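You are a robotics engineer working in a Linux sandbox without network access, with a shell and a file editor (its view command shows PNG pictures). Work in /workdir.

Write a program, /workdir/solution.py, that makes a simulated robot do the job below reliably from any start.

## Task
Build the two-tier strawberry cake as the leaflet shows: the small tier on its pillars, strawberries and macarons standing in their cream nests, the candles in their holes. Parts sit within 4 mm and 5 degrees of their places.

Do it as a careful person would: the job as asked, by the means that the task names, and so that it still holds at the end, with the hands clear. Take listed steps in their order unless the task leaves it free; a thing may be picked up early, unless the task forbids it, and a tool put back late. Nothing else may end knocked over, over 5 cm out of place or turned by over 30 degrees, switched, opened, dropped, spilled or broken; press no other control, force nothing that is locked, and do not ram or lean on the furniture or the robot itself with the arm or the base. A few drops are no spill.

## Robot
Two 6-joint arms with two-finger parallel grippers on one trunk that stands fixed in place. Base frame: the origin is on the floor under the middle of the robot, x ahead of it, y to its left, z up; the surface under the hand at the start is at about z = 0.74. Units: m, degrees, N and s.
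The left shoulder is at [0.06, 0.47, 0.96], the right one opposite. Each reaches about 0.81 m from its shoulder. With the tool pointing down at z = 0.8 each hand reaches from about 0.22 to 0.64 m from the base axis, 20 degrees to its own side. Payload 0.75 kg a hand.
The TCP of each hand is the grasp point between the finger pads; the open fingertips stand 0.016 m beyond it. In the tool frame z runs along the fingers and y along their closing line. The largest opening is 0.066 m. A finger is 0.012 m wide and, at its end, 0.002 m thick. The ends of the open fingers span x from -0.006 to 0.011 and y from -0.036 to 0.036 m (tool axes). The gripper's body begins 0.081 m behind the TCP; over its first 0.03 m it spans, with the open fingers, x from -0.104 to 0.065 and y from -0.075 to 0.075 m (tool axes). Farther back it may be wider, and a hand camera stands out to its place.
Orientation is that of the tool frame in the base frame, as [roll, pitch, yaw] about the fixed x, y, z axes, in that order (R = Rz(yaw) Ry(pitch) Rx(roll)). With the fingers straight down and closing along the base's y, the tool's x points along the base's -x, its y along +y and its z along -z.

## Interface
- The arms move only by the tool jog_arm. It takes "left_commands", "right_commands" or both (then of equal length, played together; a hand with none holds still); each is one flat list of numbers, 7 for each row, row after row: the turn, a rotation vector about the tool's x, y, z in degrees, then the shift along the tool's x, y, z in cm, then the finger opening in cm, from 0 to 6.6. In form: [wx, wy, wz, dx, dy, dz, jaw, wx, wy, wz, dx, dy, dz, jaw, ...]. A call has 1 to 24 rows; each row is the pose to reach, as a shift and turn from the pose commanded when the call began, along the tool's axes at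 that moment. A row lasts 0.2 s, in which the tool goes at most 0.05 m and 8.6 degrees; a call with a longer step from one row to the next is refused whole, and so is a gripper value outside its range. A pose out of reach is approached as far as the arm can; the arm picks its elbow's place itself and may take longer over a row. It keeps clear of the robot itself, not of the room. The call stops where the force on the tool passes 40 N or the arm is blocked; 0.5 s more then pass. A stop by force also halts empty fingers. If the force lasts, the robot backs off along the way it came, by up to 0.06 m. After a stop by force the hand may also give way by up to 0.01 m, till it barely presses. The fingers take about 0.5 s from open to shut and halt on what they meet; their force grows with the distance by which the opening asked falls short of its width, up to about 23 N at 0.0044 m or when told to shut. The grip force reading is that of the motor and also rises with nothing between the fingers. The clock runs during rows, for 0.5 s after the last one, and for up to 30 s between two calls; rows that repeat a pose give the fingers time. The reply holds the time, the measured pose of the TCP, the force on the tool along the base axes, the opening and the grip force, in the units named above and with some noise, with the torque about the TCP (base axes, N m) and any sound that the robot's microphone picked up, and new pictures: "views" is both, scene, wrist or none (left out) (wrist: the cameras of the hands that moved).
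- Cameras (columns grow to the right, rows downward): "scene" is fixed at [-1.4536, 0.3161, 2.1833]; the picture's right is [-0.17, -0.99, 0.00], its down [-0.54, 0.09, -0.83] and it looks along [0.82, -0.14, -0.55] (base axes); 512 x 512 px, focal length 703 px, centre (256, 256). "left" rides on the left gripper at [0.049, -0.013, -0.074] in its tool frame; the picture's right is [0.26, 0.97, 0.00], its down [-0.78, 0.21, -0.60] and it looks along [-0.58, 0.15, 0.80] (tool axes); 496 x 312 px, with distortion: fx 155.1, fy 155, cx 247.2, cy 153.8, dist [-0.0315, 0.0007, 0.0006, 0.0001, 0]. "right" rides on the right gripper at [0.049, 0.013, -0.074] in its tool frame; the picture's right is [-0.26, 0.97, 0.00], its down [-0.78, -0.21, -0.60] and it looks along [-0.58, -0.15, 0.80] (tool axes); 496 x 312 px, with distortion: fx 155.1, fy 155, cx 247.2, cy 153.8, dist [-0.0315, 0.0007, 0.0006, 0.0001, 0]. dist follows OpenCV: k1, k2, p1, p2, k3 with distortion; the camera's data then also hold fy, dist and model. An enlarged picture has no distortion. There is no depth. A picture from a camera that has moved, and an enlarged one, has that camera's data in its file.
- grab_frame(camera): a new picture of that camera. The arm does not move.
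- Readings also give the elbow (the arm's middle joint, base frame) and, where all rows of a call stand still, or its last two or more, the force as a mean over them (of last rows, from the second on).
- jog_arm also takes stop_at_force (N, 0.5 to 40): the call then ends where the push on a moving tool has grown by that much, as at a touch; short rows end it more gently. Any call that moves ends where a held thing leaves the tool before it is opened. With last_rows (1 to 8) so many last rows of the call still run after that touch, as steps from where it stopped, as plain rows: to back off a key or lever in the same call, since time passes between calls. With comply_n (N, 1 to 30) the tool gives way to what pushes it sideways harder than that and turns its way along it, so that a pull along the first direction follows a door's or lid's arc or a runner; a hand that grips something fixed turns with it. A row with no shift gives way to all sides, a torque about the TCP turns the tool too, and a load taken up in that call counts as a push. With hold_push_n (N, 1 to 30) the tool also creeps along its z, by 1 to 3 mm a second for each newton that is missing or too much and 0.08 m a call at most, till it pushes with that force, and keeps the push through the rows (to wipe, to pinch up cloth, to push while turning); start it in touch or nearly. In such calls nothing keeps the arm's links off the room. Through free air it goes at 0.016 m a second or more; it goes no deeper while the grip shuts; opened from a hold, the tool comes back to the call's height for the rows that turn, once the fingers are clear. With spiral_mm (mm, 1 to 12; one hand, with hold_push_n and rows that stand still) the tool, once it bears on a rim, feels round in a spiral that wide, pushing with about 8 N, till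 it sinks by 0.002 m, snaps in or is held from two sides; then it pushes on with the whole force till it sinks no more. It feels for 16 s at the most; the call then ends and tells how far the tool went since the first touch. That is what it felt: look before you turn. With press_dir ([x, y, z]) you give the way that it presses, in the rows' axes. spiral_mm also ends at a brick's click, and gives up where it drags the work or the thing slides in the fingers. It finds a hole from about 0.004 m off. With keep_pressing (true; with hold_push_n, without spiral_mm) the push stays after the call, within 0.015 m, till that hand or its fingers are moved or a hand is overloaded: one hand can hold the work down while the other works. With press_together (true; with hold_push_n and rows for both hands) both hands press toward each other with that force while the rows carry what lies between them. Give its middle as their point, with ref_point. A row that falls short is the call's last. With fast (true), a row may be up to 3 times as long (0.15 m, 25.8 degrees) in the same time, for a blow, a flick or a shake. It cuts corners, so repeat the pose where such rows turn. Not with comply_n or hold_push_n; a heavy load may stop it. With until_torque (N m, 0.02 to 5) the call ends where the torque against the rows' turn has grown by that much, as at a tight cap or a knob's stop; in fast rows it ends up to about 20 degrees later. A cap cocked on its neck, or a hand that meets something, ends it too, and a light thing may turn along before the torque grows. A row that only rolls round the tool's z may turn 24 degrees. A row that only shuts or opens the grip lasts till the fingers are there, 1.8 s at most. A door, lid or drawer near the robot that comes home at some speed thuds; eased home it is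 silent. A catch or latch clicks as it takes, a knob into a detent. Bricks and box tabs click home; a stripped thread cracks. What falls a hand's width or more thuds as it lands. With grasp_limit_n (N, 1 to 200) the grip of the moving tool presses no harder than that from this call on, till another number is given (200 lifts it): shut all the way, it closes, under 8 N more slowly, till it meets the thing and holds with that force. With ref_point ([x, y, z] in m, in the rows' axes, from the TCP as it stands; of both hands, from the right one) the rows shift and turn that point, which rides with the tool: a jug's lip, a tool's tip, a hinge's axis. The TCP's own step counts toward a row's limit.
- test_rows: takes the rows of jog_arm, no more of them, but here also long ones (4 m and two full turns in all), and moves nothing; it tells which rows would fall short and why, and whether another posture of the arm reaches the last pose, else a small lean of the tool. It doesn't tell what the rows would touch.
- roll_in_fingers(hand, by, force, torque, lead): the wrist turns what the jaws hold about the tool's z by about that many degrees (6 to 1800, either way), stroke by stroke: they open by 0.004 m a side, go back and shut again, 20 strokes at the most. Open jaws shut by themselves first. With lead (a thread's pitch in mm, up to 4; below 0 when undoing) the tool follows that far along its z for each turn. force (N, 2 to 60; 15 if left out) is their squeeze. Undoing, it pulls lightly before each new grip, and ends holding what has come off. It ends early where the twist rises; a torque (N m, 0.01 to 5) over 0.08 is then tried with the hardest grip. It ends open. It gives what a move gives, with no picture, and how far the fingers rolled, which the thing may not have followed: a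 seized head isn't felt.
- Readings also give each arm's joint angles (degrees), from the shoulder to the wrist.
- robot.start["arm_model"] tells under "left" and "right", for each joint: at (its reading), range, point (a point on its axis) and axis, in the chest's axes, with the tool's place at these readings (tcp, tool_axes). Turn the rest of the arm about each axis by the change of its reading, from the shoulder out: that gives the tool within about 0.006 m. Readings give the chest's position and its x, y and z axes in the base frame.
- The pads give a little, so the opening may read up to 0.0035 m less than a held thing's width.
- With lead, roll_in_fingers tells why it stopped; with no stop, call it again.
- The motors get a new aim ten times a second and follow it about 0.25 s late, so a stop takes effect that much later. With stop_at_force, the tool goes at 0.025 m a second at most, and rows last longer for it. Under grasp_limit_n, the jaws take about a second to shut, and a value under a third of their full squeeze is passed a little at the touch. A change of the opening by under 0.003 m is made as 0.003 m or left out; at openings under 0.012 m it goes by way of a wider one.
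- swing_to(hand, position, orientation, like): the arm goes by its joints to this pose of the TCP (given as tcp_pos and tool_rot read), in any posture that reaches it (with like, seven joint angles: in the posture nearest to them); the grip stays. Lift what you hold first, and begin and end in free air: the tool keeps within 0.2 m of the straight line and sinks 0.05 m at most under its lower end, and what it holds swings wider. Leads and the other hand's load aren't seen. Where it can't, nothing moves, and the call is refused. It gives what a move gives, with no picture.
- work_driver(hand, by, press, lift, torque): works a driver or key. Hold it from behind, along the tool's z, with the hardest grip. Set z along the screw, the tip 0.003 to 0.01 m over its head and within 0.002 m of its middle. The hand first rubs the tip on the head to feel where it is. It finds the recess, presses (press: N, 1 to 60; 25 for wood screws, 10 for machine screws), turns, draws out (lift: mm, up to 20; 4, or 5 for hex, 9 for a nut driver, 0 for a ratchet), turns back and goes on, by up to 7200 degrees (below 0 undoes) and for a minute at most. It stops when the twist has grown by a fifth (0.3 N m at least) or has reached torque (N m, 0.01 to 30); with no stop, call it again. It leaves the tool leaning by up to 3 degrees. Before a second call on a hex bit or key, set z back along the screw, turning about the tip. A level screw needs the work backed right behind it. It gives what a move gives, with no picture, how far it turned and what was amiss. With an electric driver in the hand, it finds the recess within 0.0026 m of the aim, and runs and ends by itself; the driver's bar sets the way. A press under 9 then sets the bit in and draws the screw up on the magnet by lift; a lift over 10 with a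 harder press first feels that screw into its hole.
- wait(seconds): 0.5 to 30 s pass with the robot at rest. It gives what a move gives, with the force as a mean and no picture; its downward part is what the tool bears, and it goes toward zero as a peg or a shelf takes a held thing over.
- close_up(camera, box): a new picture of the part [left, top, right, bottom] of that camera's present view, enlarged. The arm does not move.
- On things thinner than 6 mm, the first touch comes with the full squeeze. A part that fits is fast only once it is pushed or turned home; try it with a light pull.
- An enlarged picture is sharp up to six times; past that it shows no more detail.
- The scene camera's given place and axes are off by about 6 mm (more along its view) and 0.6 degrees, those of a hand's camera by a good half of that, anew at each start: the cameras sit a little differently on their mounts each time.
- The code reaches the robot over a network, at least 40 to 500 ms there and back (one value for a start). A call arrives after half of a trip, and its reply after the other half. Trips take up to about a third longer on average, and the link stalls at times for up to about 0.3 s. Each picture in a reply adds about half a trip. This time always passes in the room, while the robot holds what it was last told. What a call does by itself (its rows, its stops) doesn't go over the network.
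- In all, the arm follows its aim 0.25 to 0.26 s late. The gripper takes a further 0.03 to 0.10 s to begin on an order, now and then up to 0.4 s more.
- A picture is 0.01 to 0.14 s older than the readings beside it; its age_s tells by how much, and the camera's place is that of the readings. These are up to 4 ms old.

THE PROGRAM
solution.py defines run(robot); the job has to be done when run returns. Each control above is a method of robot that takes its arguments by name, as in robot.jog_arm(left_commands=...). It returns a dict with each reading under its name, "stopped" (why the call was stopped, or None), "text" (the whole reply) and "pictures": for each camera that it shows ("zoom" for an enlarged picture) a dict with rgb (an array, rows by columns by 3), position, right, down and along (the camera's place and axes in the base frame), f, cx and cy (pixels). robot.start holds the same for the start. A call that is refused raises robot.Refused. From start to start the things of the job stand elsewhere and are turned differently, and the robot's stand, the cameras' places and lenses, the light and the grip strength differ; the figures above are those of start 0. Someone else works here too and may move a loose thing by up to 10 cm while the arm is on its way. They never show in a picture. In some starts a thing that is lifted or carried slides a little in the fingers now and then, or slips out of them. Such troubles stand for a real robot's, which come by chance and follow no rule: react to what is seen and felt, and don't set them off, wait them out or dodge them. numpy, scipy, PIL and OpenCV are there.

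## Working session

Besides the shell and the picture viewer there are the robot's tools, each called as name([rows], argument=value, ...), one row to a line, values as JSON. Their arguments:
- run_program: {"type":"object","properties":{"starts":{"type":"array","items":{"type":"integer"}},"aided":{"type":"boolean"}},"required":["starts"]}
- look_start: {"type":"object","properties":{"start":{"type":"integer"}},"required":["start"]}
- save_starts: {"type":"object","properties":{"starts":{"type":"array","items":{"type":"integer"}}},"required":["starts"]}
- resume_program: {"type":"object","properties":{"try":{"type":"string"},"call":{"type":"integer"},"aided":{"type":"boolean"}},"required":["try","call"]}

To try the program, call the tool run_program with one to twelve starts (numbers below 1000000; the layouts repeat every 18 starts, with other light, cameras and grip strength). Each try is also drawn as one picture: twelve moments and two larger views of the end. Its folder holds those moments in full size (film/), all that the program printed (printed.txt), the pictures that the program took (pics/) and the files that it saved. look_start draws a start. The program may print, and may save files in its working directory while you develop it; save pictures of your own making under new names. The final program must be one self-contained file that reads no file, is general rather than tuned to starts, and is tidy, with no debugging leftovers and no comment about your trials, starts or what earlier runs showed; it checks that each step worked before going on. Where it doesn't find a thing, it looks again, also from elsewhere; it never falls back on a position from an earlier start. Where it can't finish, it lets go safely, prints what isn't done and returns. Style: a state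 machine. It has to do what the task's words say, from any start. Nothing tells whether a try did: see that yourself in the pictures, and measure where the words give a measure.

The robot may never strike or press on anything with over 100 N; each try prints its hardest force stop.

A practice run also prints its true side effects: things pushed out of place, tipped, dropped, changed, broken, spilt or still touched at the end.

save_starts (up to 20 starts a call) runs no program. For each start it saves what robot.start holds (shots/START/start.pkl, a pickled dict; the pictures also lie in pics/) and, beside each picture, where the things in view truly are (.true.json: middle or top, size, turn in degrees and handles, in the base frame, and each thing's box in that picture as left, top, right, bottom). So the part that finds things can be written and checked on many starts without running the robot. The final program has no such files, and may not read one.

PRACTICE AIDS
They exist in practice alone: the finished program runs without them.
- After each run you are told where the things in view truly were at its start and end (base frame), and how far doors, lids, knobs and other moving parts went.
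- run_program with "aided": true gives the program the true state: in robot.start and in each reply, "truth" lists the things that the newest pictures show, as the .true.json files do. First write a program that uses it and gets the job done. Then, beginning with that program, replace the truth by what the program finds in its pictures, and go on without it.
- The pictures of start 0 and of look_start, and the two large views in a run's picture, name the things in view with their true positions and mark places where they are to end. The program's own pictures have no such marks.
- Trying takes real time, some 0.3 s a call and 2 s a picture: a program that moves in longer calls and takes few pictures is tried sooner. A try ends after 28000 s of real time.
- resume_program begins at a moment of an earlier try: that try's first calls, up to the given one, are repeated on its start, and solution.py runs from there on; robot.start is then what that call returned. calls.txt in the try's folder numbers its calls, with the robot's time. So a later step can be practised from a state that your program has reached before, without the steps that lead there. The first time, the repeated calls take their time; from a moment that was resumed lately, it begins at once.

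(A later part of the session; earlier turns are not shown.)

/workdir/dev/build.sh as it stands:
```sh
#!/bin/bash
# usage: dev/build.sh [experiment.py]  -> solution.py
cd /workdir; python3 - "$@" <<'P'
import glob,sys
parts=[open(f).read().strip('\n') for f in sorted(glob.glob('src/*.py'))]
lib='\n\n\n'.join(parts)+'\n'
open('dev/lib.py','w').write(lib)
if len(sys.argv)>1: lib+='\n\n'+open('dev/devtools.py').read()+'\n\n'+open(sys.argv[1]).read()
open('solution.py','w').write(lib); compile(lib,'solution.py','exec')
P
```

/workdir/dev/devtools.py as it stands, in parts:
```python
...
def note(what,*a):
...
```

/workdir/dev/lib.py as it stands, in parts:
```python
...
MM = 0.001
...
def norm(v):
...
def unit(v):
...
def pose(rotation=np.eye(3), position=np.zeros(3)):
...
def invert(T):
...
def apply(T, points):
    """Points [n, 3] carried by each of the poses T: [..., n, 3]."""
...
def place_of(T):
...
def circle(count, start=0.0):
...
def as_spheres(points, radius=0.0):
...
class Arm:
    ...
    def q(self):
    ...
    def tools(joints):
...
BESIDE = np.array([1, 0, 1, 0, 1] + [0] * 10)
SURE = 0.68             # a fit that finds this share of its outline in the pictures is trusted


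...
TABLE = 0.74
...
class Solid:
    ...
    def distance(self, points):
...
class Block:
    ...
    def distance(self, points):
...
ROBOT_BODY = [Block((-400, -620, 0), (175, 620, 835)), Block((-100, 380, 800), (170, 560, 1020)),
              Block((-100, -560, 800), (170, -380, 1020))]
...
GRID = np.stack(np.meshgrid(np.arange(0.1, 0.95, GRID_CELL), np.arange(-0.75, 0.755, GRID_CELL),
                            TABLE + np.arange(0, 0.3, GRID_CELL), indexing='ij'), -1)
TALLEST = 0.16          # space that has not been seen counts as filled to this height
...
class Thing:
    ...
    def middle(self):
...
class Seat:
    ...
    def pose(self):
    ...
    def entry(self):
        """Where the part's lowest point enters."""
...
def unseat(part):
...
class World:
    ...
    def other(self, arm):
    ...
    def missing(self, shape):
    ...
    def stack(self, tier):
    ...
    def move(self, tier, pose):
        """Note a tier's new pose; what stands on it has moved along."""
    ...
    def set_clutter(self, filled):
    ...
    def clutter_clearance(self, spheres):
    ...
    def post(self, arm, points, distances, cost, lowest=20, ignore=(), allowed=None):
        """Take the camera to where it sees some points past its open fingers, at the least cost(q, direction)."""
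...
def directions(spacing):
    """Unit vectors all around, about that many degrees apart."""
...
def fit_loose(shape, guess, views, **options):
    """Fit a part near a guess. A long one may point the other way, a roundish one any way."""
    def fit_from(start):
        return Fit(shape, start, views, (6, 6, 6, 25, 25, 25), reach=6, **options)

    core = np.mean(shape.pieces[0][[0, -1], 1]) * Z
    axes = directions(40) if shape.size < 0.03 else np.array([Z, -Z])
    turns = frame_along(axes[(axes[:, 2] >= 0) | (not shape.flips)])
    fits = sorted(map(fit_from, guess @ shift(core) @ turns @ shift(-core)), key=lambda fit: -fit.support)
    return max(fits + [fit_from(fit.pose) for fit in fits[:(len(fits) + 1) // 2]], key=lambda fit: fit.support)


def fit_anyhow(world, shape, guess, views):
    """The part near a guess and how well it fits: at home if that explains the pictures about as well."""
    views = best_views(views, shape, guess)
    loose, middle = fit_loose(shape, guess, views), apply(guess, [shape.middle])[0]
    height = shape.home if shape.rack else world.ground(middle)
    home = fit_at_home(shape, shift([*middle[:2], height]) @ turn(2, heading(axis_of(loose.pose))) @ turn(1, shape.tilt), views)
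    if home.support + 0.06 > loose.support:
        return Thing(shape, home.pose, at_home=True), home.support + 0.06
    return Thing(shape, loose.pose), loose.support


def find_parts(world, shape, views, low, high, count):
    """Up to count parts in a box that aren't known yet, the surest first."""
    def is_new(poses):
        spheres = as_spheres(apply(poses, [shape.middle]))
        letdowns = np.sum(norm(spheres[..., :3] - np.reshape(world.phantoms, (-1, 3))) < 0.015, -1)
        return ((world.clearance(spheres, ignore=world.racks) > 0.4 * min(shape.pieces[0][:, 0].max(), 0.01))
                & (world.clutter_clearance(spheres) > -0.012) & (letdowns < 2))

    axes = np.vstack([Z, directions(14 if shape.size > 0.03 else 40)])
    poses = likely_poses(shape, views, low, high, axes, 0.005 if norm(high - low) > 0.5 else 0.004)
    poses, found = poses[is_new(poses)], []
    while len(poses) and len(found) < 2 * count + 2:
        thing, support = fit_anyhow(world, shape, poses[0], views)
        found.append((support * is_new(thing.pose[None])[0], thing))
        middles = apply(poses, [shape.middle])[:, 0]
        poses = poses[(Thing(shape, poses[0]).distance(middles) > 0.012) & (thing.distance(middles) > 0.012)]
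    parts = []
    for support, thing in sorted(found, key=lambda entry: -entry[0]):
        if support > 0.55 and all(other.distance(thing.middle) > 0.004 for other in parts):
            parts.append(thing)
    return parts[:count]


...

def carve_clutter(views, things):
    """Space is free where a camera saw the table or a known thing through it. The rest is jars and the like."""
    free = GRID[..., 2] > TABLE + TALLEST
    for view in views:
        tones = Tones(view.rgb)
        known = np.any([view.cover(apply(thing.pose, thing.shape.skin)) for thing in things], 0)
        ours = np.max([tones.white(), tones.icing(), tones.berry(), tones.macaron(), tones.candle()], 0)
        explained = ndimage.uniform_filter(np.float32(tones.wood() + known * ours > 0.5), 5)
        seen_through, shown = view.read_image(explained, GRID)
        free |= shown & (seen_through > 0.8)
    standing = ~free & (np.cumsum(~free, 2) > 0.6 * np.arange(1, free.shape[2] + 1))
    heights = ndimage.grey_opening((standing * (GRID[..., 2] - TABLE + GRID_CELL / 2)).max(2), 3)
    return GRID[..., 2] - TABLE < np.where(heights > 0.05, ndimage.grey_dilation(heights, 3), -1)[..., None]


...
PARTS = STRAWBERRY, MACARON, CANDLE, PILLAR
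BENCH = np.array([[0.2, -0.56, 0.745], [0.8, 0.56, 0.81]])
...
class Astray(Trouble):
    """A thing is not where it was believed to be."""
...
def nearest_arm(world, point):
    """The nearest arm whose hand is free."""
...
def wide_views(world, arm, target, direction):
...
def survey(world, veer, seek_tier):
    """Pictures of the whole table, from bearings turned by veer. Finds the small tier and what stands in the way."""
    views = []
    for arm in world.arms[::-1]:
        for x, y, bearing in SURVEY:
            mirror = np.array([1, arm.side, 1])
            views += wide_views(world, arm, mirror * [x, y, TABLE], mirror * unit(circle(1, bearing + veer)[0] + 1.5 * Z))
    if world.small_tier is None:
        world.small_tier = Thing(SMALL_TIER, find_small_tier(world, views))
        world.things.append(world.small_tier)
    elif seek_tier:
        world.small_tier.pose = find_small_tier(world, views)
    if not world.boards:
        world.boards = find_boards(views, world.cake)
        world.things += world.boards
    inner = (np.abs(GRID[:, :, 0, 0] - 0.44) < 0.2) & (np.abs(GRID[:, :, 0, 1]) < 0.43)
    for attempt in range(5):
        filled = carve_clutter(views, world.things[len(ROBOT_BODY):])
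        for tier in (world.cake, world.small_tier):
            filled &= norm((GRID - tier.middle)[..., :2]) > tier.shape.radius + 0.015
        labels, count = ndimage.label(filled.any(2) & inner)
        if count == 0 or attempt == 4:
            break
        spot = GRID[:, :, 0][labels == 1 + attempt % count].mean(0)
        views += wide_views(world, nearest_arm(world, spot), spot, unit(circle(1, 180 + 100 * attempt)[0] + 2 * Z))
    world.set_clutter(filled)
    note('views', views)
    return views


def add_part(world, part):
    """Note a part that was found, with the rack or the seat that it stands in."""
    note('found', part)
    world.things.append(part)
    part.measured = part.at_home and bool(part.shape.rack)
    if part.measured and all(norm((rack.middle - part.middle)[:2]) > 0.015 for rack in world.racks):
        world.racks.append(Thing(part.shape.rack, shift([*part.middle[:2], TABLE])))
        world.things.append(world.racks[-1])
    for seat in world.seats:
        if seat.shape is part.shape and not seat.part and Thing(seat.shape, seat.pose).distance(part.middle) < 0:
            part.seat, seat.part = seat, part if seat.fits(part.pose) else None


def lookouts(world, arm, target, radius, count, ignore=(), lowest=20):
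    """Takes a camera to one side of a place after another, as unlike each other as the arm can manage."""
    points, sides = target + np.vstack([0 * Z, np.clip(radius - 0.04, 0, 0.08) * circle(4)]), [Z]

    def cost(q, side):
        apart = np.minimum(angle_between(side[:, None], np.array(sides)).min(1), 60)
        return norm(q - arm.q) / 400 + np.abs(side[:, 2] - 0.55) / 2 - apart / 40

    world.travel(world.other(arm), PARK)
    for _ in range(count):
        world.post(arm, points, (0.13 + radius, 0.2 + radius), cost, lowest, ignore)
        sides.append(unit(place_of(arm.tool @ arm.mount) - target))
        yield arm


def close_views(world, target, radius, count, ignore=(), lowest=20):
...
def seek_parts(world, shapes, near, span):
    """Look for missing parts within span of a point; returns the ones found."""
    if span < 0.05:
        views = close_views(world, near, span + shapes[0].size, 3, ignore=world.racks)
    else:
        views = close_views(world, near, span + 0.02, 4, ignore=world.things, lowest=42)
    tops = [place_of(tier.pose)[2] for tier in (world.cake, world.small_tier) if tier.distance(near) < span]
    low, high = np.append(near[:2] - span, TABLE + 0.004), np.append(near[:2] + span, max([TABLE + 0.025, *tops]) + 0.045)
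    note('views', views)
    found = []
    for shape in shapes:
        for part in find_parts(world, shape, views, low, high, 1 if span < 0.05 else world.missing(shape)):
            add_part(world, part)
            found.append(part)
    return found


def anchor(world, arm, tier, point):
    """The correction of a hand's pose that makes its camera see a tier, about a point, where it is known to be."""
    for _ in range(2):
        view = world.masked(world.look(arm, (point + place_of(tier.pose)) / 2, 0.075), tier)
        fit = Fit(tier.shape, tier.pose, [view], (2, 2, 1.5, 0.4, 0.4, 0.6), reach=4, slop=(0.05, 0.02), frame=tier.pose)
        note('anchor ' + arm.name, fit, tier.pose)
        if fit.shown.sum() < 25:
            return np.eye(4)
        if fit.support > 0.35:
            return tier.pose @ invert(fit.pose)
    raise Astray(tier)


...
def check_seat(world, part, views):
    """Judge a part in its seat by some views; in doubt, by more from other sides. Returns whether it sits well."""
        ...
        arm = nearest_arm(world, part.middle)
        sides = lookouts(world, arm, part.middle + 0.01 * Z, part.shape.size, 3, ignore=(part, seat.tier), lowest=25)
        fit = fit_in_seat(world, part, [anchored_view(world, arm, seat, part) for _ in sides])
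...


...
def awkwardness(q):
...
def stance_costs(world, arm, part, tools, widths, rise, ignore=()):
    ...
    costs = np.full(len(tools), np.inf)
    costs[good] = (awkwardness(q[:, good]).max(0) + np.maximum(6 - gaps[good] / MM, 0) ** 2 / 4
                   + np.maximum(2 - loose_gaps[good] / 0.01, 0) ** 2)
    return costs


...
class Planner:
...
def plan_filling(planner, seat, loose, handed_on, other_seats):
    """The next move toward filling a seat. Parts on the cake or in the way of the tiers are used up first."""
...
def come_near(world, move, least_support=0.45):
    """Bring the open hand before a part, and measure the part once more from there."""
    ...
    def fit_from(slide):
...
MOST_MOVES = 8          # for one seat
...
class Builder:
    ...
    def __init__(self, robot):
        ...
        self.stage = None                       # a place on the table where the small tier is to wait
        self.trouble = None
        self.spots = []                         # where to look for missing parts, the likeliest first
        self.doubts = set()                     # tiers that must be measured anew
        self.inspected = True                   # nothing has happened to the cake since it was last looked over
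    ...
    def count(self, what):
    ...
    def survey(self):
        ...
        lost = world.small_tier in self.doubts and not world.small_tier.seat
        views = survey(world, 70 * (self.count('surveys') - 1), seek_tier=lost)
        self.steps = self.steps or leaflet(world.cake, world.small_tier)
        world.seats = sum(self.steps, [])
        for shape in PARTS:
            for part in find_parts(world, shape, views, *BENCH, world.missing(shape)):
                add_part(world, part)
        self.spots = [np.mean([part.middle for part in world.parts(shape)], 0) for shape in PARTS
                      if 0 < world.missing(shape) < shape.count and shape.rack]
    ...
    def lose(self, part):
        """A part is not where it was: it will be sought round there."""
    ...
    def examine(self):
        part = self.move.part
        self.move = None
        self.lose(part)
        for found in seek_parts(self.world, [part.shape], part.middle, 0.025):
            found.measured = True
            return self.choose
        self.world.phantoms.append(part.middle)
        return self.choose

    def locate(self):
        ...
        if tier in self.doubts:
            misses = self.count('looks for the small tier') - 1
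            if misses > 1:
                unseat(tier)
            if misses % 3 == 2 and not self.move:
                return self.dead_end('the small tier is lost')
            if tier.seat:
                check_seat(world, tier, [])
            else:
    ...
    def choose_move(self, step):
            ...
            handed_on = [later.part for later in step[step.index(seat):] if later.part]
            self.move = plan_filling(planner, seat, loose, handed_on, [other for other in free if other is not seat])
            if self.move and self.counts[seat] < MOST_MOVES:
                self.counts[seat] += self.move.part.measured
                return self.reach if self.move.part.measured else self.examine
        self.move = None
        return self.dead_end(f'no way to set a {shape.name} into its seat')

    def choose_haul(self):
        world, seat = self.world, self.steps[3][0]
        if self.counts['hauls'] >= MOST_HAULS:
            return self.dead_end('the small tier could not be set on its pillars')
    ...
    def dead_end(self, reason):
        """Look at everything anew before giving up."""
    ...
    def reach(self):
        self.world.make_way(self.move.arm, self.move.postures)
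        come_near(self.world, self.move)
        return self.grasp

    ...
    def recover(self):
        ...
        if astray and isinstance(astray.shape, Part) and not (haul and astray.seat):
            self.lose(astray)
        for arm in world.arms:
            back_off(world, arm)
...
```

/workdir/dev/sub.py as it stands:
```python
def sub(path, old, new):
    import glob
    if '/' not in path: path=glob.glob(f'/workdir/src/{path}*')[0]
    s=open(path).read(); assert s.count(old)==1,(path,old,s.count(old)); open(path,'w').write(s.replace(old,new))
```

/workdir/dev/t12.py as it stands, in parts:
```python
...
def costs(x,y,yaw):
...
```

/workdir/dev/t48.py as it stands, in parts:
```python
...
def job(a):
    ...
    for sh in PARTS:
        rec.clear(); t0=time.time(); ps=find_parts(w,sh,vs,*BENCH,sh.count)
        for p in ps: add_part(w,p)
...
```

View /workdir/dev/m.png

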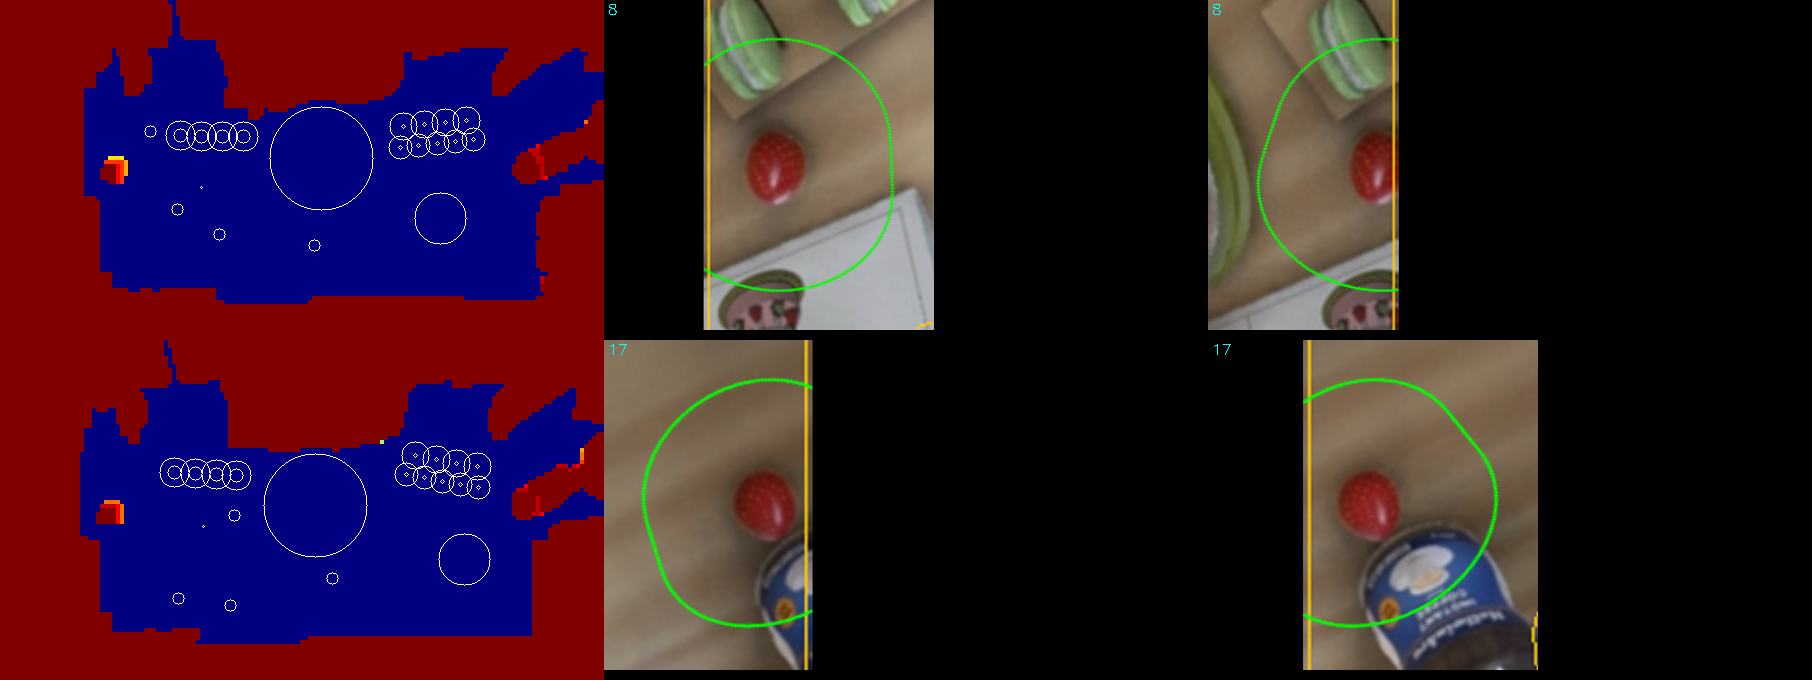

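```bash
cd /workdir/dev; cat > ed1.py <<'E'
from sub import sub
# finding
sub('60','''    core = np.mean(shape.pieces[0][[0, -1], 1]) * Z
    axes = directions(40)''','''    fit = fit_from(guess)
    if shape.size < 0.03 and fit.support > CERTAIN:
        return fit
    core = np.mean(shape.pieces[0][[0, -1], 1]) * Z
    axes = directions(40)''')
sub('30','''SURE = 0.68             # a fit that finds this share of its outline in the pictures is trusted
''','''SURE, CERTAIN = 0.68, 0.88      # the share of its outline that a fit finds in the pictures
''')
sub('60','''    if home.support + 0.06 > loose.support:
''','''    if home.support + 0.06 > loose.support and not (shape.rack and world.cake.distance(middle) < 0.02):
''')
sub('60','''def find_parts(world, shape, views, low, high, count):
    """Up to count parts in a box that aren't known yet, the surest first."""
    def is_new(poses):
''','''def find_parts(world, shape, views, low, high, count, least_support):
    """Up to count parts in a box that aren't known yet, the surest first."""
    def is_new(poses, in_clutter):
''')
sub('60','> -0.012) & (letdowns','> -in_clutter) & (letdowns')
sub('60','''    poses, found = poses[is_new(poses)], []
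    while len(poses) and len(found) < 2 * count + 2:
        thing, support = fit_anyhow(world, shape, poses[0], views)
        found.append((support * is_new(thing.pose[None])[0], thing))
        middles = apply(poses, [shape.middle])[:, 0]
        poses = poses[(Thing(shape, poses[0]).distance(middles) > 0.012) & (thing.distance(middles) > 0.012)]
    parts = []
    for support, thing in sorted(found, key=lambda entry: -entry[0]):
        if support > 0.55 and all(other.distance(thing.middle) > 0.004 for other in parts):
            parts.append(thing)
    return parts[:count]
''','''    poses, supports, parts = poses[is_new(poses, 0.04)], {}, []
    while len(poses) and len(supports) < 2 * count + 4 and sum(supports[part] > CERTAIN for part in parts) < count:
        thing, support = fit_anyhow(world, shape, poses[0], views)
        supports[thing] = support * is_new(thing.pose[None], 0.04 if support > CERTAIN else 0.012)[0]
        thing.measured = bool(thing.at_home and shape.rack and support > CERTAIN)
        middles = apply(poses, [shape.middle])[:, 0]
        poses = poses[(Thing(shape, poses[0]).distance(middles) > 0.012) & (thing.distance(middles) > 0.012)]
        parts = []
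        for thing in sorted(supports, key=supports.get, reverse=True):
            if supports[thing] > least_support and all(other.distance(thing.middle) > 0.004 for other in parts):
                parts.append(thing)
    return parts[:count]
''')
sub('65','''    part.measured = part.at_home and bool(part.shape.rack)
    if part.measured and all(norm((rack.middle - part.middle)[:2]) > 0.015 for rack in world.racks):
''','''    racked = part.measured and part.at_home and part.shape.rack
    if racked and all(norm((rack.middle - part.middle)[:2]) > 0.015 for rack in world.racks):
''')
sub('65','''        for part in find_parts(world, shape, views, low, high, 1 if span < 0.05 else world.missing(shape)):
''','''        for part in find_parts(world, shape, views, low, high, 1 if span < 0.05 else world.missing(shape), 0.62):
            part.measured = part.measured or span < 0.05
''')
sub('65','''    """Look for missing parts within span of a point; returns the ones found."""''',
'''    """Look for missing parts within span of a point; returns the ones found. A close look measures one part."""''')
sub('90','''        for found in seek_parts(self.world, [part.shape], part.middle, 0.025):
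            found.measured = True
            return self.choose
        self.world.phantoms.append(part.middle)
''','''        if not seek_parts(self.world, [part.shape], part.middle, 0.025):
            self.world.phantoms.append(part.middle)
''')
sub('90','''        part = self.move.part
        self.move = None
        self.lose(part)
''','''        part = self.suspect
        self.lose(part)
''')
sub('90','''        self.trouble = None
        self.spots''','''        self.trouble = None
        self.suspect = None                     # a part that needs a closer look
        self.spots''')
sub('90','''            self.move = plan_filling(planner, seat, loose, handed_on, [other for other in free if other is not seat])
            if self.move and self.counts[seat] < MOST_MOVES:
                self.counts[seat] += self.move.part.measured
                return self.reach if self.move.part.measured else self.examine
        self.move = None
        return self.dead_end(f'no way to set a {shape.name} into its seat')
''','''            move = plan_filling(planner, seat, loose, handed_on, [other for other in free if other is not seat])
            if move and not move.part.measured:
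                self.suspect = move.part
                return self.examine
            if move and self.count(seat) <= MOST_MOVES:
                self.move = move
                return self.reach
        self.suspect = next((part for part in loose if not part.measured), None)
        return self.examine if self.suspect else self.dead_end(f'no way to set a {shape.name} into its seat')
''')
sub('90','''        views = survey(world, 70 * (self.count('surveys') - 1), seek_tier=lost)
''','''        earlier = self.count('surveys') - 1
        views = survey(world, 70 * earlier, seek_tier=lost)
''')
sub('90','''            for part in find_parts(world, shape, views, *BENCH, world.missing(shape)):
                add_part(world, part)
''','''            for part in find_parts(world, shape, views, *BENCH, world.missing(shape), max(0.82 - 0.06 * earlier, 0.6)):
                add_part(world, part)
        look_round_parts(world, views)
''')
sub('65','''        filled = carve_clutter(views, world.things[len(ROBOT_BODY):])
        for tier in (world.cake, world.small_tier):
            filled &= norm((GRID - tier.middle)[..., :2]) > tier.shape.radius + 0.015
        labels, count''','''        filled = carve_clutter(world, views)
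        labels, count''')
sub('65','''    note('views', views)
    return views

''','''    note('views', views)
    return views


def look_round_parts(world, views):
    """Take more pictures round the loose parts that clutter seems to hem in."""
    for part, bearing in product([part for shape in PARTS for part in world.parts(shape) if not part.seat], (80, 280)):
        if world.clutter_clearance(as_spheres(part.middle[None])) < 0.03:
            views += wide_views(world, nearest_arm(world, part.middle), part.middle, unit(circle(1, bearing)[0] + 2 * Z))
            world.set_clutter(carve_clutter(world, views))
            note('hemmed', part.middle / MM, world.clutter_clearance(as_spheres(part.middle[None])))

''')
sub('60','''def carve_clutter(views, things):''','''def carve_clutter(world, views):''')
sub('60','''    free = GRID[..., 2] > TABLE + TALLEST
''','''    free, things = GRID[..., 2] > TABLE + TALLEST, world.things[len(ROBOT_BODY):]
''')
sub('60','''    return GRID[..., 2] - TABLE < np.where(heights > 0.05, ndimage.grey_dilation(heights, 3), -1)[..., None]''',
'''    filled = GRID[..., 2] - TABLE < np.where(heights > 0.05, ndimage.grey_dilation(heights, 3), -1)[..., None]
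    for tier in (world.cake, world.small_tier):
        filled &= norm((GRID - tier.middle)[..., :2]) > tier.shape.radius + 0.015
    return filled''')
# anchors
sub('65','''    """The correction of a hand's pose that makes its camera see a tier, about a point, where it is known to be."""
''','''    """The correction of a hand's pose that makes its camera see a tier, about a point, where it is known to be.

    A picture that shows little of the tier, or shows it edge on, corrects nothing.
    """
''')
sub('65','''        if fit.shown.sum() < 25:
            return np.eye(4)
        if fit.support > 0.35:
            return tier.pose @ invert(fit.pose)
    raise Astray(tier)
''','''        slope = unit(place_of(view.camera) - place_of(tier.pose))[2]
        if fit.support > 0.35 and fit.shown.sum() >= 25:
            return tier.pose @ invert(fit.pose)
        if fit.shown.sum() < 25 or slope < 0.15 or slope < 0.4 and fit.support > 0.15:
            return np.eye(4)
    raise Astray(tier)
''')
sub('65','''part.shape.size, 3, ignore=(part, seat.tier), lowest=25)''','''part.shape.size, 3, (*world.stack(part), seat.tier), lowest=25)''')
sub('65','''        world.post(arm, points, (0.13 + radius, 0.2 + radius), cost, lowest, ignore)
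''','''        try:
            world.post(arm, points, (0.13 + radius, 0.2 + radius), cost, lowest, ignore)
        except Trouble:
            world.post(arm, target, (0.1 + radius, 0.3 + radius), cost, 20, world.things)
''')
sub('90','''            misses = self.count('looks for the small tier') - 1
            if misses > 1:
                unseat(tier)
            if misses % 3 == 2 and not self.move:
                return self.dead_end('the small tier is lost')
            if tier.seat:
''','''            misses = (self.count('looks for the small tier') - 1) % (4 if tier.seat else 3)
            if misses == 2 + bool(tier.seat) and not self.move:
                return self.dead_end('the small tier is lost')
            if tier.seat and misses < 2:
''')
sub('90','''        come_near(self.world, self.move)
''','''        come_near(self.world, self.move, max(0.62 - 0.06 * self.counts[self.move.part.shape], 0.45))
''')
sub('90','''            self.lose(astray)
''','''            self.count(astray.shape)
            self.lose(astray)
''')
# planner: the camera should see the tier from above
sub('70','''    costs[good] = (awkwardness(q[:, good]).max(0) + np.maximum(6 - gaps[good] / MM, 0) ** 2 / 4
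                   + np.maximum(2 - loose_gaps[good] / 0.01, 0) ** 2)
''','''    eye_height = place_of(tools[good] @ arm.mount)[:, 2] - place_of(tools[good])[:, 2]
    costs[good] = (awkwardness(q[:, good]).max(0) + np.maximum(6 - gaps[good] / MM, 0) ** 2 / 4
                   + np.maximum(2 - loose_gaps[good] / 0.01, 0) ** 2 + np.maximum(-eye_height, 0) / 0.012)
''')
E
python3 ed1.py; ./build.sh; sed -i 's/ps=find_parts(w,sh,vs,\*BENCH,sh.count)/ps=find_parts(w,sh,vs,*BENCH,sh.count,.82)/; s/Pool(4)/Pool(2)/' t48.py;  OMP_NUM_THREADS=1 timeout 550 python3 t48.py; cat ../src/85_hauling.py
```

```text
--- 0  stra 1.04 1.02 1.01 1.01 1.00 |  t2  maca 0.99 0.99 0.97 0.94 |  t6  cand 1.01 1.01 1.00 0.96 0.85 | 0.56L(746,458) t5  pill 1.03 1.00 0.99 0.96 | 0.69L(713,75) t4
--- 10  stra 1.05 1.04 1.02 1.00 0.97 |  t2  maca 0.97 0.97 0.95 0.93 |  t6  cand 1.03 1.00 0.92 0.91 0.84 | 0.54(561,-360) t6  pill 1.05 1.03 1.01 1.00 | 0.62L(679,5) t4
--- 15  stra 1.05 1.04 1.03 1.03 1.01 |  t2  maca 0.98 0.97 0.97 0.96 |  t6  cand 0.99 0.98 0.93 0.90 0.89 |  t3  pill 1.04 0.97 0.92 0.89 | 0.68L(706,22) t5
--- 2  stra 1.04 1.01 0.99 0.98 0.91 |  t4  maca 1.03 0.99 0.96 0.96 |  t4  cand 1.01 1.01 1.00 0.98 0.93 |  t3  pill 1.06 1.04 0.96 0.95 | 0.74L(736,-423) t4
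--- 4  stra 1.05 1.05 1.04 1.02 1.00 |  t1  maca 0.99 0.96 0.95 0.89L |  t5  cand 1.02 0.99 0.99 0.99 0.96 |  t3  pill 1.03 1.02 0.93 | 0.72L(749,426) t5
--- 5  stra 1.04 1.04 1.04 1.04 1.01 |  t3  maca 0.97 0.96 0.95 0.93 |  t6  cand 1.01 0.94 0.94 0.93 0.91 |  t4  pill 0.94 | 0.67L(752,417) t5
--- 8  stra 1.04 1.03 1.03 0.99 0.95L |  t3  maca 1.01 0.97 0.95 0.93 |  t3  cand 1.04 1.01 0.99 0.93 0.91 |  t3  pill 1.01 1.00 1.00 0.99 | 0.74L(708,80) t4
--- 9  stra 1.05 1.04 1.03 1.00 0.99 |  t4  maca 1.01 0.97 0.97 0.95 |  t6  cand 1.02 1.00 0.98 0.97 0.97 | 0.57L(722,415) t3  pill 1.04 1.02 0.99 0.97 | 0.65L(702,75) t4
--- 11  stra 1.05 1.05 1.04 1.03 | 0.69L(467,78) t14  maca 0.99 0.98 0.95 0.95 |  t5  cand 1.02 0.98 0.98 0.97 0.95 |  t3  pill 1.04 1.03 1.00 0.98 | 0.81L(748,418) t4
--- 13  stra 1.03 1.01 1.01 0.99 0.92L |  t3  maca 1.00 0.97 0.97 0.94 |  t4  cand 0.99 0.99 0.99 0.98 0.90 |  t3  pill 1.03 1.00 0.99 0.99 | 0.77L(741,413) t4
--- 14  stra 1.04 1.02 1.00 0.95 0.87L | 0.49L(507,521) t15  maca 0.99 0.99 0.94 0.91 |  t6  cand 0.99 0.99 0.99 0.97 0.96 |  t3  pill 1.01 0.99 0.99 0.98 | 0.66L(717,475) t4
--- 16  stra 1.05 1.04 1.04 1.00 0.96 |  t2  maca 1.00 0.98 0.95 0.94 |  t3  cand 1.02 1.01 0.98 0.98 0.97 |  t3  pill 1.02 1.00 0.97 0.95 | 0.79L(747,421) t5
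--- 17  stra 1.06 1.05 1.00 0.99 0.98 |  t2  maca 0.98 0.98 0.96 0.95 |  t3  cand 1.02 0.99 0.98 0.98 0.92 |  t3  pill 0.97 0.96 0.95 0.94 | 0.72L(736,428) t5
--- 19  stra 1.05 1.03 1.02 1.01 0.97L | 0.65L(308,300) t13  maca 1.01 0.99 0.98 0.92L |  t3  cand 1.00 0.99 0.96 0.94 0.90 |  t3  pill 0.99 0.94 | 0.78L(761,408) t5
--- 24  stra 1.03 1.01 1.01 0.99 0.90L |  t2  maca 1.02 0.99 0.99 0.97 |  t5  cand 1.02 1.02 1.00 0.98 0.97 |  t3  pill 1.01 0.97 0.96 0.95 | 0.84L(695,62) t5
--- 28  stra 1.04 1.02 1.01 1.01 1.00 |  t3  maca 0.97 0.96 0.96 0.92 |  t6  cand 1.03 1.02 1.00 1.00 0.99 |  t3  pill 1.04 1.02 1.01 0.99 | 0.65L(738,425) t4
# ---------------------------------------------------------------------------
# Moving the tiers: the small one by its handles, the large one by its pillars
# ---------------------------------------------------------------------------

SMALL_TIER_MASS = 0.24
LEEWAY = 0.04           # how far from where it stood the large tier is left
CARRY_HEIGHT = 0.953    # of the small tier's top, clear of the pillars
AXLE = 0.032            # drawn by a handle, the small tier turns about a point this far beyond its middle
HANDLE_HEIGHT = 0.026   # of the grip on a handle, over the table
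SPAN = 0.166            # from that grip to the foot of the other handle


class Haul:
    """One hand or both move a tier through some poses; to a seat, or along the table."""

    def __init__(self, tier, way, holds):
        self.tier, self.way, self.holds = tier, way, holds
        self.cost = sum(hold.cost for hold in holds)
        self.seat = None
        self.taken = False
        self.aim = way[0]                       # the pose that the hands are told to give the tier
        self.tools = {}                         # each tool's pose in the tier's frame

    def lead(self, *aims, speed=0.04, learn=0.0):
        way = passing([self.aim, *aims], speed)
        follow({arm: arm.joints_along(way @ tool) for arm, tool in self.tools.items()}, learn=learn)
        self.aim = aims[-1]
        for hold in self.holds:
            check_hold(hold)

    def felt(self, corrections=np.eye(4)):
        """The tier's pose as the hands' poses tell it."""
        now, own = corrections @ [arm.tool for arm in self.tools], np.array(list(self.tools.values()))
        if len(own) == 1:
            return now[0] @ invert(own[0])
        now, own = (frame_along(ends[1] - ends[0], ends.mean(0)) for ends in (place_of(now), place_of(own)))
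        return now @ invert(own)


def passing(way, speed):
    """The poses of the rows that lead through some poses."""
    return np.concatenate([blend(a, b, soft_shares(a, b, speed)) for a, b in zip(way, way[1:])])


def skid(way, axles):
    """How far some points of a tier go sideways along a way. That twists its handle out of a single hand."""
    path = passing(way, 0.1)
    return np.abs(np.sum(np.diff(apply(path, axles), axis=0) * path[1:, None, :3, 1], -1)).sum(0)


def holds_on(world, arm, tier, part, way, alone):
    """The best few ways in which a hand can hold a part of a tier all along a way."""
    picks, widths, costs = GRIPS[part.shape].plain(np.inf if part is tier else 0.3)
    local = invert(tier.pose) @ part.pose @ picks
    q = arm.solve(passing(way, 0.2)[:, None] @ local)
    costs = np.where(arm.within_limits(q).all(0) & (np.abs(np.diff(q, axis=0)).max((0, 2)) < 15),
                     costs + awkwardness(q).max(0) + 2 * world.bad_luck(way[0] @ local), np.inf)
    if alone:
        costs += skid(way, -AXLE * np.outer(np.sign(local[:, 0, 3]), X)) / 0.02
    for end in (way[0], way[-1]):
        good = np.isfinite(costs)
        with world.supposing(tier, end):
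            costs[good] += stance_costs(world, arm, part, end @ local[good], widths[good], 0) / 2
    best = np.argsort(costs)[:min(np.isfinite(costs).sum(), 12)]
    spheres = body_spheres(arm, q[::3, best], widths[best])
    gaps = np.minimum(world.clearance(spheres, ignore=world.stack(tier)), world.clutter_clearance(spheres)).min(0)
    return [Move(costs[k], arm, part, None, part.pose, picks[k], picks[k], widths[k]) for k in best[gaps > 0.003]]


def plan_haul(world, tier, way, arms):
    """The best holds for one hand or both; None if there are none."""
    parts = [tier] if tier is world.small_tier else [thing for thing in world.parts(PILLAR) if thing.seat]
    choices = []
    for arm in arms:
        choices.append([hold for part in parts for hold in holds_on(world, arm, tier, part, way, len(arms) == 1)])
        if not choices[-1]:
            return None
    for holds in sorted(product(*choices), key=lambda holds: sum(hold.cost for hold in holds)):
        if len(holds) == 1 or fit_together(*holds):
            return Haul(tier, way, holds)


def fit_together(one, other):
    if norm(place_of(one.part_pose @ one.pick) - place_of(other.part_pose @ other.pick)) < 0.08:
        return False
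    these, those = (body_spheres(hold.arm, hold.postures, hold.width + SPARE) for hold in (one, other))
    return spheres_apart(these, those.reshape(-1, 4)).min() > 0.025


def sliding_gap(world, tier, path):
    """How near a tier comes to other things as it slides along a path."""
    rim = as_spheres(apply(path, tier.shape.rim))
    rim[..., 2] = TABLE + 0.02
    gaps = [thing.distance(rim[..., :3] - low * Z).min(-1) for thing in world.things for low in (0, 0.014)
            if thing not in world.stack(tier)]
    return np.min(gaps + [world.clutter_clearance(rim) + 0.01], 0)


def slides_freely(world, tier, way):
    gaps = sliding_gap(world, tier, passing(way, 0.1))
    return gaps.min() > min(gaps[0] - MM, 0.008) and gaps[-1] > min(gaps[0], 0.012) - MM


def strain(world, seats, cakes):
    """For poses of the large tier: how hard the worst of some seats on it is to reach with a plain, steep grip."""
    worst = np.zeros(len(cakes))
    for seat in seats:
        both = seat.shape is SMALL_TIER
        tools = seat.local @ GRIPS[seat.shape].plain(1 if both else 0.1)[0]
        tools = cakes[:, None] @ tools[angle_between(axis_of(tools), -Z) < (35 if both else 50)]
        costs = []
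        for arm in world.arms:
            q = arm.solve(shift(np.outer([0, 0.04], Z))[:, None, None] @ tools)
            costs.append(np.where(arm.within_limits(q), awkwardness(q), 20).max(0).min(1))
        worst = np.maximum(worst, np.max(costs, 0) if both else np.min(costs, 0))
    return worst


def is_beyond(world, limit):
    return norm(place_of(world.cake.pose) - world.cake_origin) > limit + 0.005


def plan_shift(world, seats, limit):
    """Both hands slide the large tier, to within a limit of where it stood, so that they can reach some seats on it."""
    cake = world.cake
    offsets = lattice((-0.12, -0.06, 0), (0.04, 0.06, 0), 0.01).reshape(-1, 3)
    goals = shift(world.cake_origin + offsets[norm(offsets) <= limit] - place_of(cake.pose)) @ cake.pose
    gains = (strain(world, seats, shift(0.003 * X) @ cake.pose[None]) + 30 * is_beyond(world, limit)
             - strain(world, seats, shift(0.008 * X) @ goals) - norm(place_of(goals) - place_of(cake.pose)) / 0.07 - 1)
    for goal in goals[np.argsort(-gains)[:min(np.sum(gains > 0), 60)]]:
        haul = slides_freely(world, cake, [cake.pose, goal]) and plan_haul(world, cake, [cake.pose, goal], world.arms)
        if haul:
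            return haul


def at_height(T, height):
    return shift((height - place_of(T)[2]) * Z) @ T


def plan_carry(world, seat):
    tier = world.small_tier
    way = [tier.pose, at_height(tier.pose, CARRY_HEIGHT), at_height(seat.pose, CARRY_HEIGHT), seat.pose]
    haul = (seat.tier or sliding_gap(world, tier, seat.pose) > 0.008) and plan_haul(world, tier, way, world.arms)
    if haul:
        haul.seat = seat
        return haul


def table_poses(world, yaws):
    """Free poses of the small tier on the table before the robot, and how near each is to other things."""
    x, y, yaw = combinations(np.arange(0.25, 0.5, 0.015), np.arange(-0.34, 0.35, 0.02), yaws)
    poses = shift(np.column_stack([x, y, 0 * x + TABLE - SMALL_TIER.foot])) @ turn(2, yaw)
    gaps = sliding_gap(world, world.small_tier, poses)
    return poses[gaps > 0.012], gaps[gaps > 0.012]


def takeoffs(world, seat, sliding):
    """Carries of the small tier to a seat from other places on the table, the likeliest first."""
    tier = world.small_tier
    poses, gaps = table_poses(world, heading(seat.pose[:3, 0]) + np.arange(-60, 61, 15))
    reach = np.max([norm(apply(poses, [0.16 * X, -0.16 * X]) - arm.shoulder).min(1) for arm in world.arms], 0)
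    steps = place_of(poses) - place_of(tier.pose)
    past_cake = world.cake.distance(tier.middle + np.multiply.outer(np.linspace(0, 1, 8), steps)).min(0) < 0.03
    costs = (sliding * (norm(steps) + past_cake) + 5 * np.maximum(reach - 0.6, 0) + 3 * np.maximum(0.03 - gaps, 0)
             + angle_between(poses[:, :3, 0], seat.pose[:3, 0]) / 1000 + world.random.uniform(0, 0.03, len(poses)))
    costs += 9 * ((norm(steps) < 0.012) & (angle_between(poses[:, :3, 0], tier.pose[:3, 0]) < 8))

    def carry_from(start):
        with world.supposing(tier, start):
            return plan_carry(world, seat)

    for carry in filter(None, map(carry_from, poses[np.argsort(costs)[:60]])):
        carry.cost += sum(3 for miss in 0.005 * circle(3) if not carry_from(shift(miss) @ carry.way[0]))
        yield carry


def sliding_ways(world, start, goal):
    """First those of a trailer (turn, go straight, turn), then any with a detour."""
    for axle, backward in product(shift(np.outer([AXLE, -AXLE], X)), (0, 180)):
        ends = place_of(np.array([start, goal]) @ axle)
        yield [start, *shift(ends) @ turn(2, heading(ends[1] - ends[0]) + backward) @ invert(axle), goal]
    angle = heading((goal @ invert(start))[:3, 0])
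    for attempt in range(60):
        detour = np.append(world.random.normal(0, min(attempt // 2, 12) / 250, 2), 0)
        share = world.random.uniform(0, 1) if attempt > 1 else 0.5
        whole = angle - 360 * np.sign(angle) * (attempt % 2 and abs(angle) > 130)
        middle = shift((place_of(goal) - place_of(start)) / 2 + detour) @ start
        yield [start, middle @ turn(2, np.clip(share * whole, -170, 170)), goal]


def plan_slide(world, seat):
    """One hand slides the small tier to where both can take it to a seat."""
    tier, best = world.small_tier, None
    for carry in islice(takeoffs(world, seat, sliding=True), 12):
        if carry.cost < cost_of(best) > 6:
            ways = (way for way in sliding_ways(world, tier.pose, carry.way[0]) if slides_freely(world, tier, way))
            slides = (plan_haul(world, tier, way, [nearest_arm(world, tier.middle)]) for way in ways)
            for slide in islice(filter(None, slides), 5):
                slide.cost = slide.cost / 2 + carry.cost
                best = min(best, slide, key=cost_of)
    return best


def plan_small_tier(world, seat, fussy):
    """Carry the small tier to its seat, or slide it first. If it can't face as the leaflet shows, it faces backward."""
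    for _ in range(2):
        carry = plan_carry(world, seat)
        slide = cost_of(carry) > fussy and not world.small_tier.seat and plan_slide(world, seat)
        if carry or slide:
            return min(carry, slide, key=cost_of)
        seat.local = seat.local @ turn(2, 180)


def plan_room(world, seat):
    """Slide the large tier so that the hands find room to take the small one. Returns that haul, and where the small
    tier is to go then: to its seat, or to a place on the table if the large one has to come back first."""
    cake = world.cake
    stages = [Seat(SMALL_TIER, None, carry.way[0], 0) for carry in islice(takeoffs(world, seat, sliding=False), 8)]
    stages.sort(key=lambda stage: -sliding_gap(world, world.small_tier, stage.pose))
    for distance, target in [(LEEWAY, seat), *product((0.08, 0.11, 0.14), stages[:2])]:
        for offset in distance * circle(8)[[0, 1, 7, 2, 6, 3, 5, 4]]:
            goal = shift(world.cake_origin + offset - place_of(cake.pose)) @ cake.pose
            haul = (strain(world, [seat], goal[None])[0] < 5 and slides_freely(world, cake, [cake.pose, goal])
                    and plan_haul(world, cake, [cake.pose, goal], world.arms))
            with world.supposing(cake, shift(-0.15 * offset) @ goal):
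                if haul and plan_small_tier(world, target, fussy=99):
                    return haul, target
    return None, seat


def take_tier(world, haul):
    for arm in world.arms:
        world.travel(arm, PARK)
    for hold in haul.holds:
        come_near(world, hold)
    for hold in haul.holds:
        close_on(hold)
        haul.tools[hold.arm] = invert(grip_of(hold) @ invert(hold.part.pose) @ haul.tier.pose)
    haul.aim, haul.taken = haul.felt(), True


def slide_tier(world, haul):
    """The small tier is eased up a little. The large one drags, so each leg of its way makes up for the last one's lag."""
    if haul.tier is world.small_tier:
        for goal in haul.way[1:]:
            haul.lead(shift(MM * Z) @ goal)
    else:
        for goal in blend(*haul.way, np.array([0.35, 0.7, 1])):
            lag = as_nudge(invert(haul.felt()) @ haul.aim) * [1, 1, 0, 0, 0, 1]
            haul.lead(goal @ nudge(np.clip(lag, -10, 10)))


def carry_tier(haul, goal):
    """Up, across and down to a goal."""
    unseat(haul.tier)
    for arm in haul.tools:
        arm.load = SMALL_TIER_MASS / 2
    for T in (haul.aim, goal):
        haul.lead(at_height(T, CARRY_HEIGHT), speed=0.06, learn=0.3)
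    haul.lead(goal, learn=0.4)


def lay_down(world, haul, arm):
    """The small tier hangs from one hand: stand it on its other handle and tip it flat, where it was if it leans there."""
    tool, goal = haul.tools[arm], haul.way[0]
    haul.tools = {arm: tool}
    world.travel(world.other(arm), PARK)
    offset = place_of(invert(goal) @ arm.tool) - place_of(tool)
    leans = norm(offset[:2]) < 0.03 and offset[2] < 0.13
    first = np.arcsin((offset[2] + HANDLE_HEIGHT) / SPAN) if leans else np.pi / 2
    tilts = first - ease(np.linspace(0, 1, 20)) * max(first - 0.6, 0)
    inward = np.outer((np.cos(first) if leans else 1) - np.cos(tilts), -np.sign(tool[0, 3]) * X)
    arc = shift(SPAN * (inward + np.outer(np.sin(tilts), Z)) - HANDLE_HEIGHT * Z) @ tool
    if not leans:
        arm.load = SMALL_TIER_MASS
        goal = hang_over_table(world, arm, goal, np.array([tool, arc[-1], arc[10], arc[0]]))
        arm.glide(goal @ arc[0], speed=0.03)
    arm.load = SMALL_TIER_MASS / 2
    arm.follow(arm.joints_along(goal @ arc))
    arm.glide(goal @ tool, speed=0.03)
    haul.way = [goal]


def hang_over_table(world, arm, start, tools):
    """Take the hanging tier over the freest place, such as near its start, where the hand can have some poses in its
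    frame; returns that place."""
    inward = -np.sign(tools[0, 0, 3]) * X
    x, y, yaw = combinations(np.arange(-0.14, 0.15, 0.02), np.arange(-0.14, 0.15, 0.02), np.arange(-60, 61, 15))
    poses = np.concatenate([start @ shift(np.column_stack([x, y, 0 * x])) @ turn(2, yaw),
                            table_poses(world, np.arange(0, 360, 15))[0]])
    q = arm.solve(poses[:, None] @ tools)
    poses, q = (each[arm.within_limits(q).all(1)] for each in (poses, q))
    gaps = np.minimum(*(sliding_gap(world, world.small_tier, poses @ shift(by * inward)) for by in (0, 0.04)))
    costs = norm(q[:, -1] - arm.q) / 100 + awkwardness(q).max(1) / 2 + 100 * np.maximum(0.025 - gaps, 0)
    for k, height in product(np.argsort(costs)[:200], CARRY_HEIGHT + np.array([-0.035, 0, 0.06, 0.1])):
        way = passing([arm.tool, *(at_height(T, height) for T in (arm.tool, poses[k] @ tools[-1]))], 0.03)
        swept = world.clearance(as_spheres(place_of(way)[:, None] - SPAN / 2 * Z, 0.07), ignore=(world.small_tier,))
        hand = body_spheres(arm, q[k])
        room = min(world.clearance(hand, ignore=(world.small_tier,)).min(), world.clutter_clearance(hand).min())
        if room > 0.008 and swept.min() >= min(swept[0] - MM, 0) and arm.within_limits(arm.solve(way), slack=3).all():
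            arm.follow(arm.joints_along(way))
            return poses[k]
    raise Trouble('there is no place to lay the small tier down')


def sight_hands(world, haul):
    """The corrections of the hands' poses that their views of the large tier call for."""
    haul.tier.pose = haul.felt()
    for arm in haul.tools:
        try:
            yield anchor(world, arm, world.cake, place_of(arm.tool) - 0.06 * Z)
        except Astray:
            yield np.eye(4)


def line_up_tier(haul, hover, corrections):
    """Come straight down to a pose over the pillars again and again, till both hands are there."""
    for attempt in range(5):
        felt = haul.felt(corrections)
        miss = as_nudge(invert(hover) @ felt)
        note('tier line', miss)
        if attempt and np.all(np.abs(miss) < np.array([0.6, 0.6, 1.5, 9, 0.7, 0.6]) * (1 + attempt / 4)):
            return
        haul.lead(*shift([[-0.008, 0, 0.013], [0, 0, 0.013], [0, 0, 0]]) @ hover @ invert(felt) @ haul.aim)


def seat_tier(world, haul):
    """Set the mouths of the sockets lightly on the pillars; they take the tier in as the fingers let go."""
    seat, corrections, drift = haul.seat, np.array(list(sight_hands(world, haul))), np.zeros(3)
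    for attempt in range(4):
        line_up_tier(haul, shift((seat.depth + 0.007) * Z - drift) @ seat.pose, corrections)
        hover = haul.aim
        haul.lead(shift(-0.006 * Z) @ hover)
        miss = (place_of(haul.felt(corrections)) - place_of(seat.pose)) * [1, 1, 0]
        note('tier down', drift / MM, (place_of(haul.felt(corrections)) - place_of(seat.pose)) / MM)
        if norm(miss) < (1.1 + 0.3 * attempt) * MM or attempt == 3:
            break
        drift += 0.7 * miss
        haul.lead(hover)


def leave_tier(world, haul):
    felt = haul.felt()
    level = shift([*place_of(felt)[:2], place_of(haul.way[0])[2]]) @ turn(2, heading(felt[:3, 0]))
    if haul.seat and haul.seat.tier and norm(place_of(felt) - place_of(haul.seat.pose)) < 0.04:
        haul.tier.seat, level = haul.seat, haul.seat.pose
    world.move(haul.tier, level)
    for arm in haul.tools:
        arm.load = 0.0
    send({arm: [arm.resting_aim()] * 2 for arm in haul.tools})
    for arm in haul.tools:
        arm.jaw = arm.width + SPARE
    send({arm: [arm.aim] * 5 for arm in haul.tools})
    for arm in haul.tools:
        retreat(arm, arm.tool)
    haul.tools = {}
```

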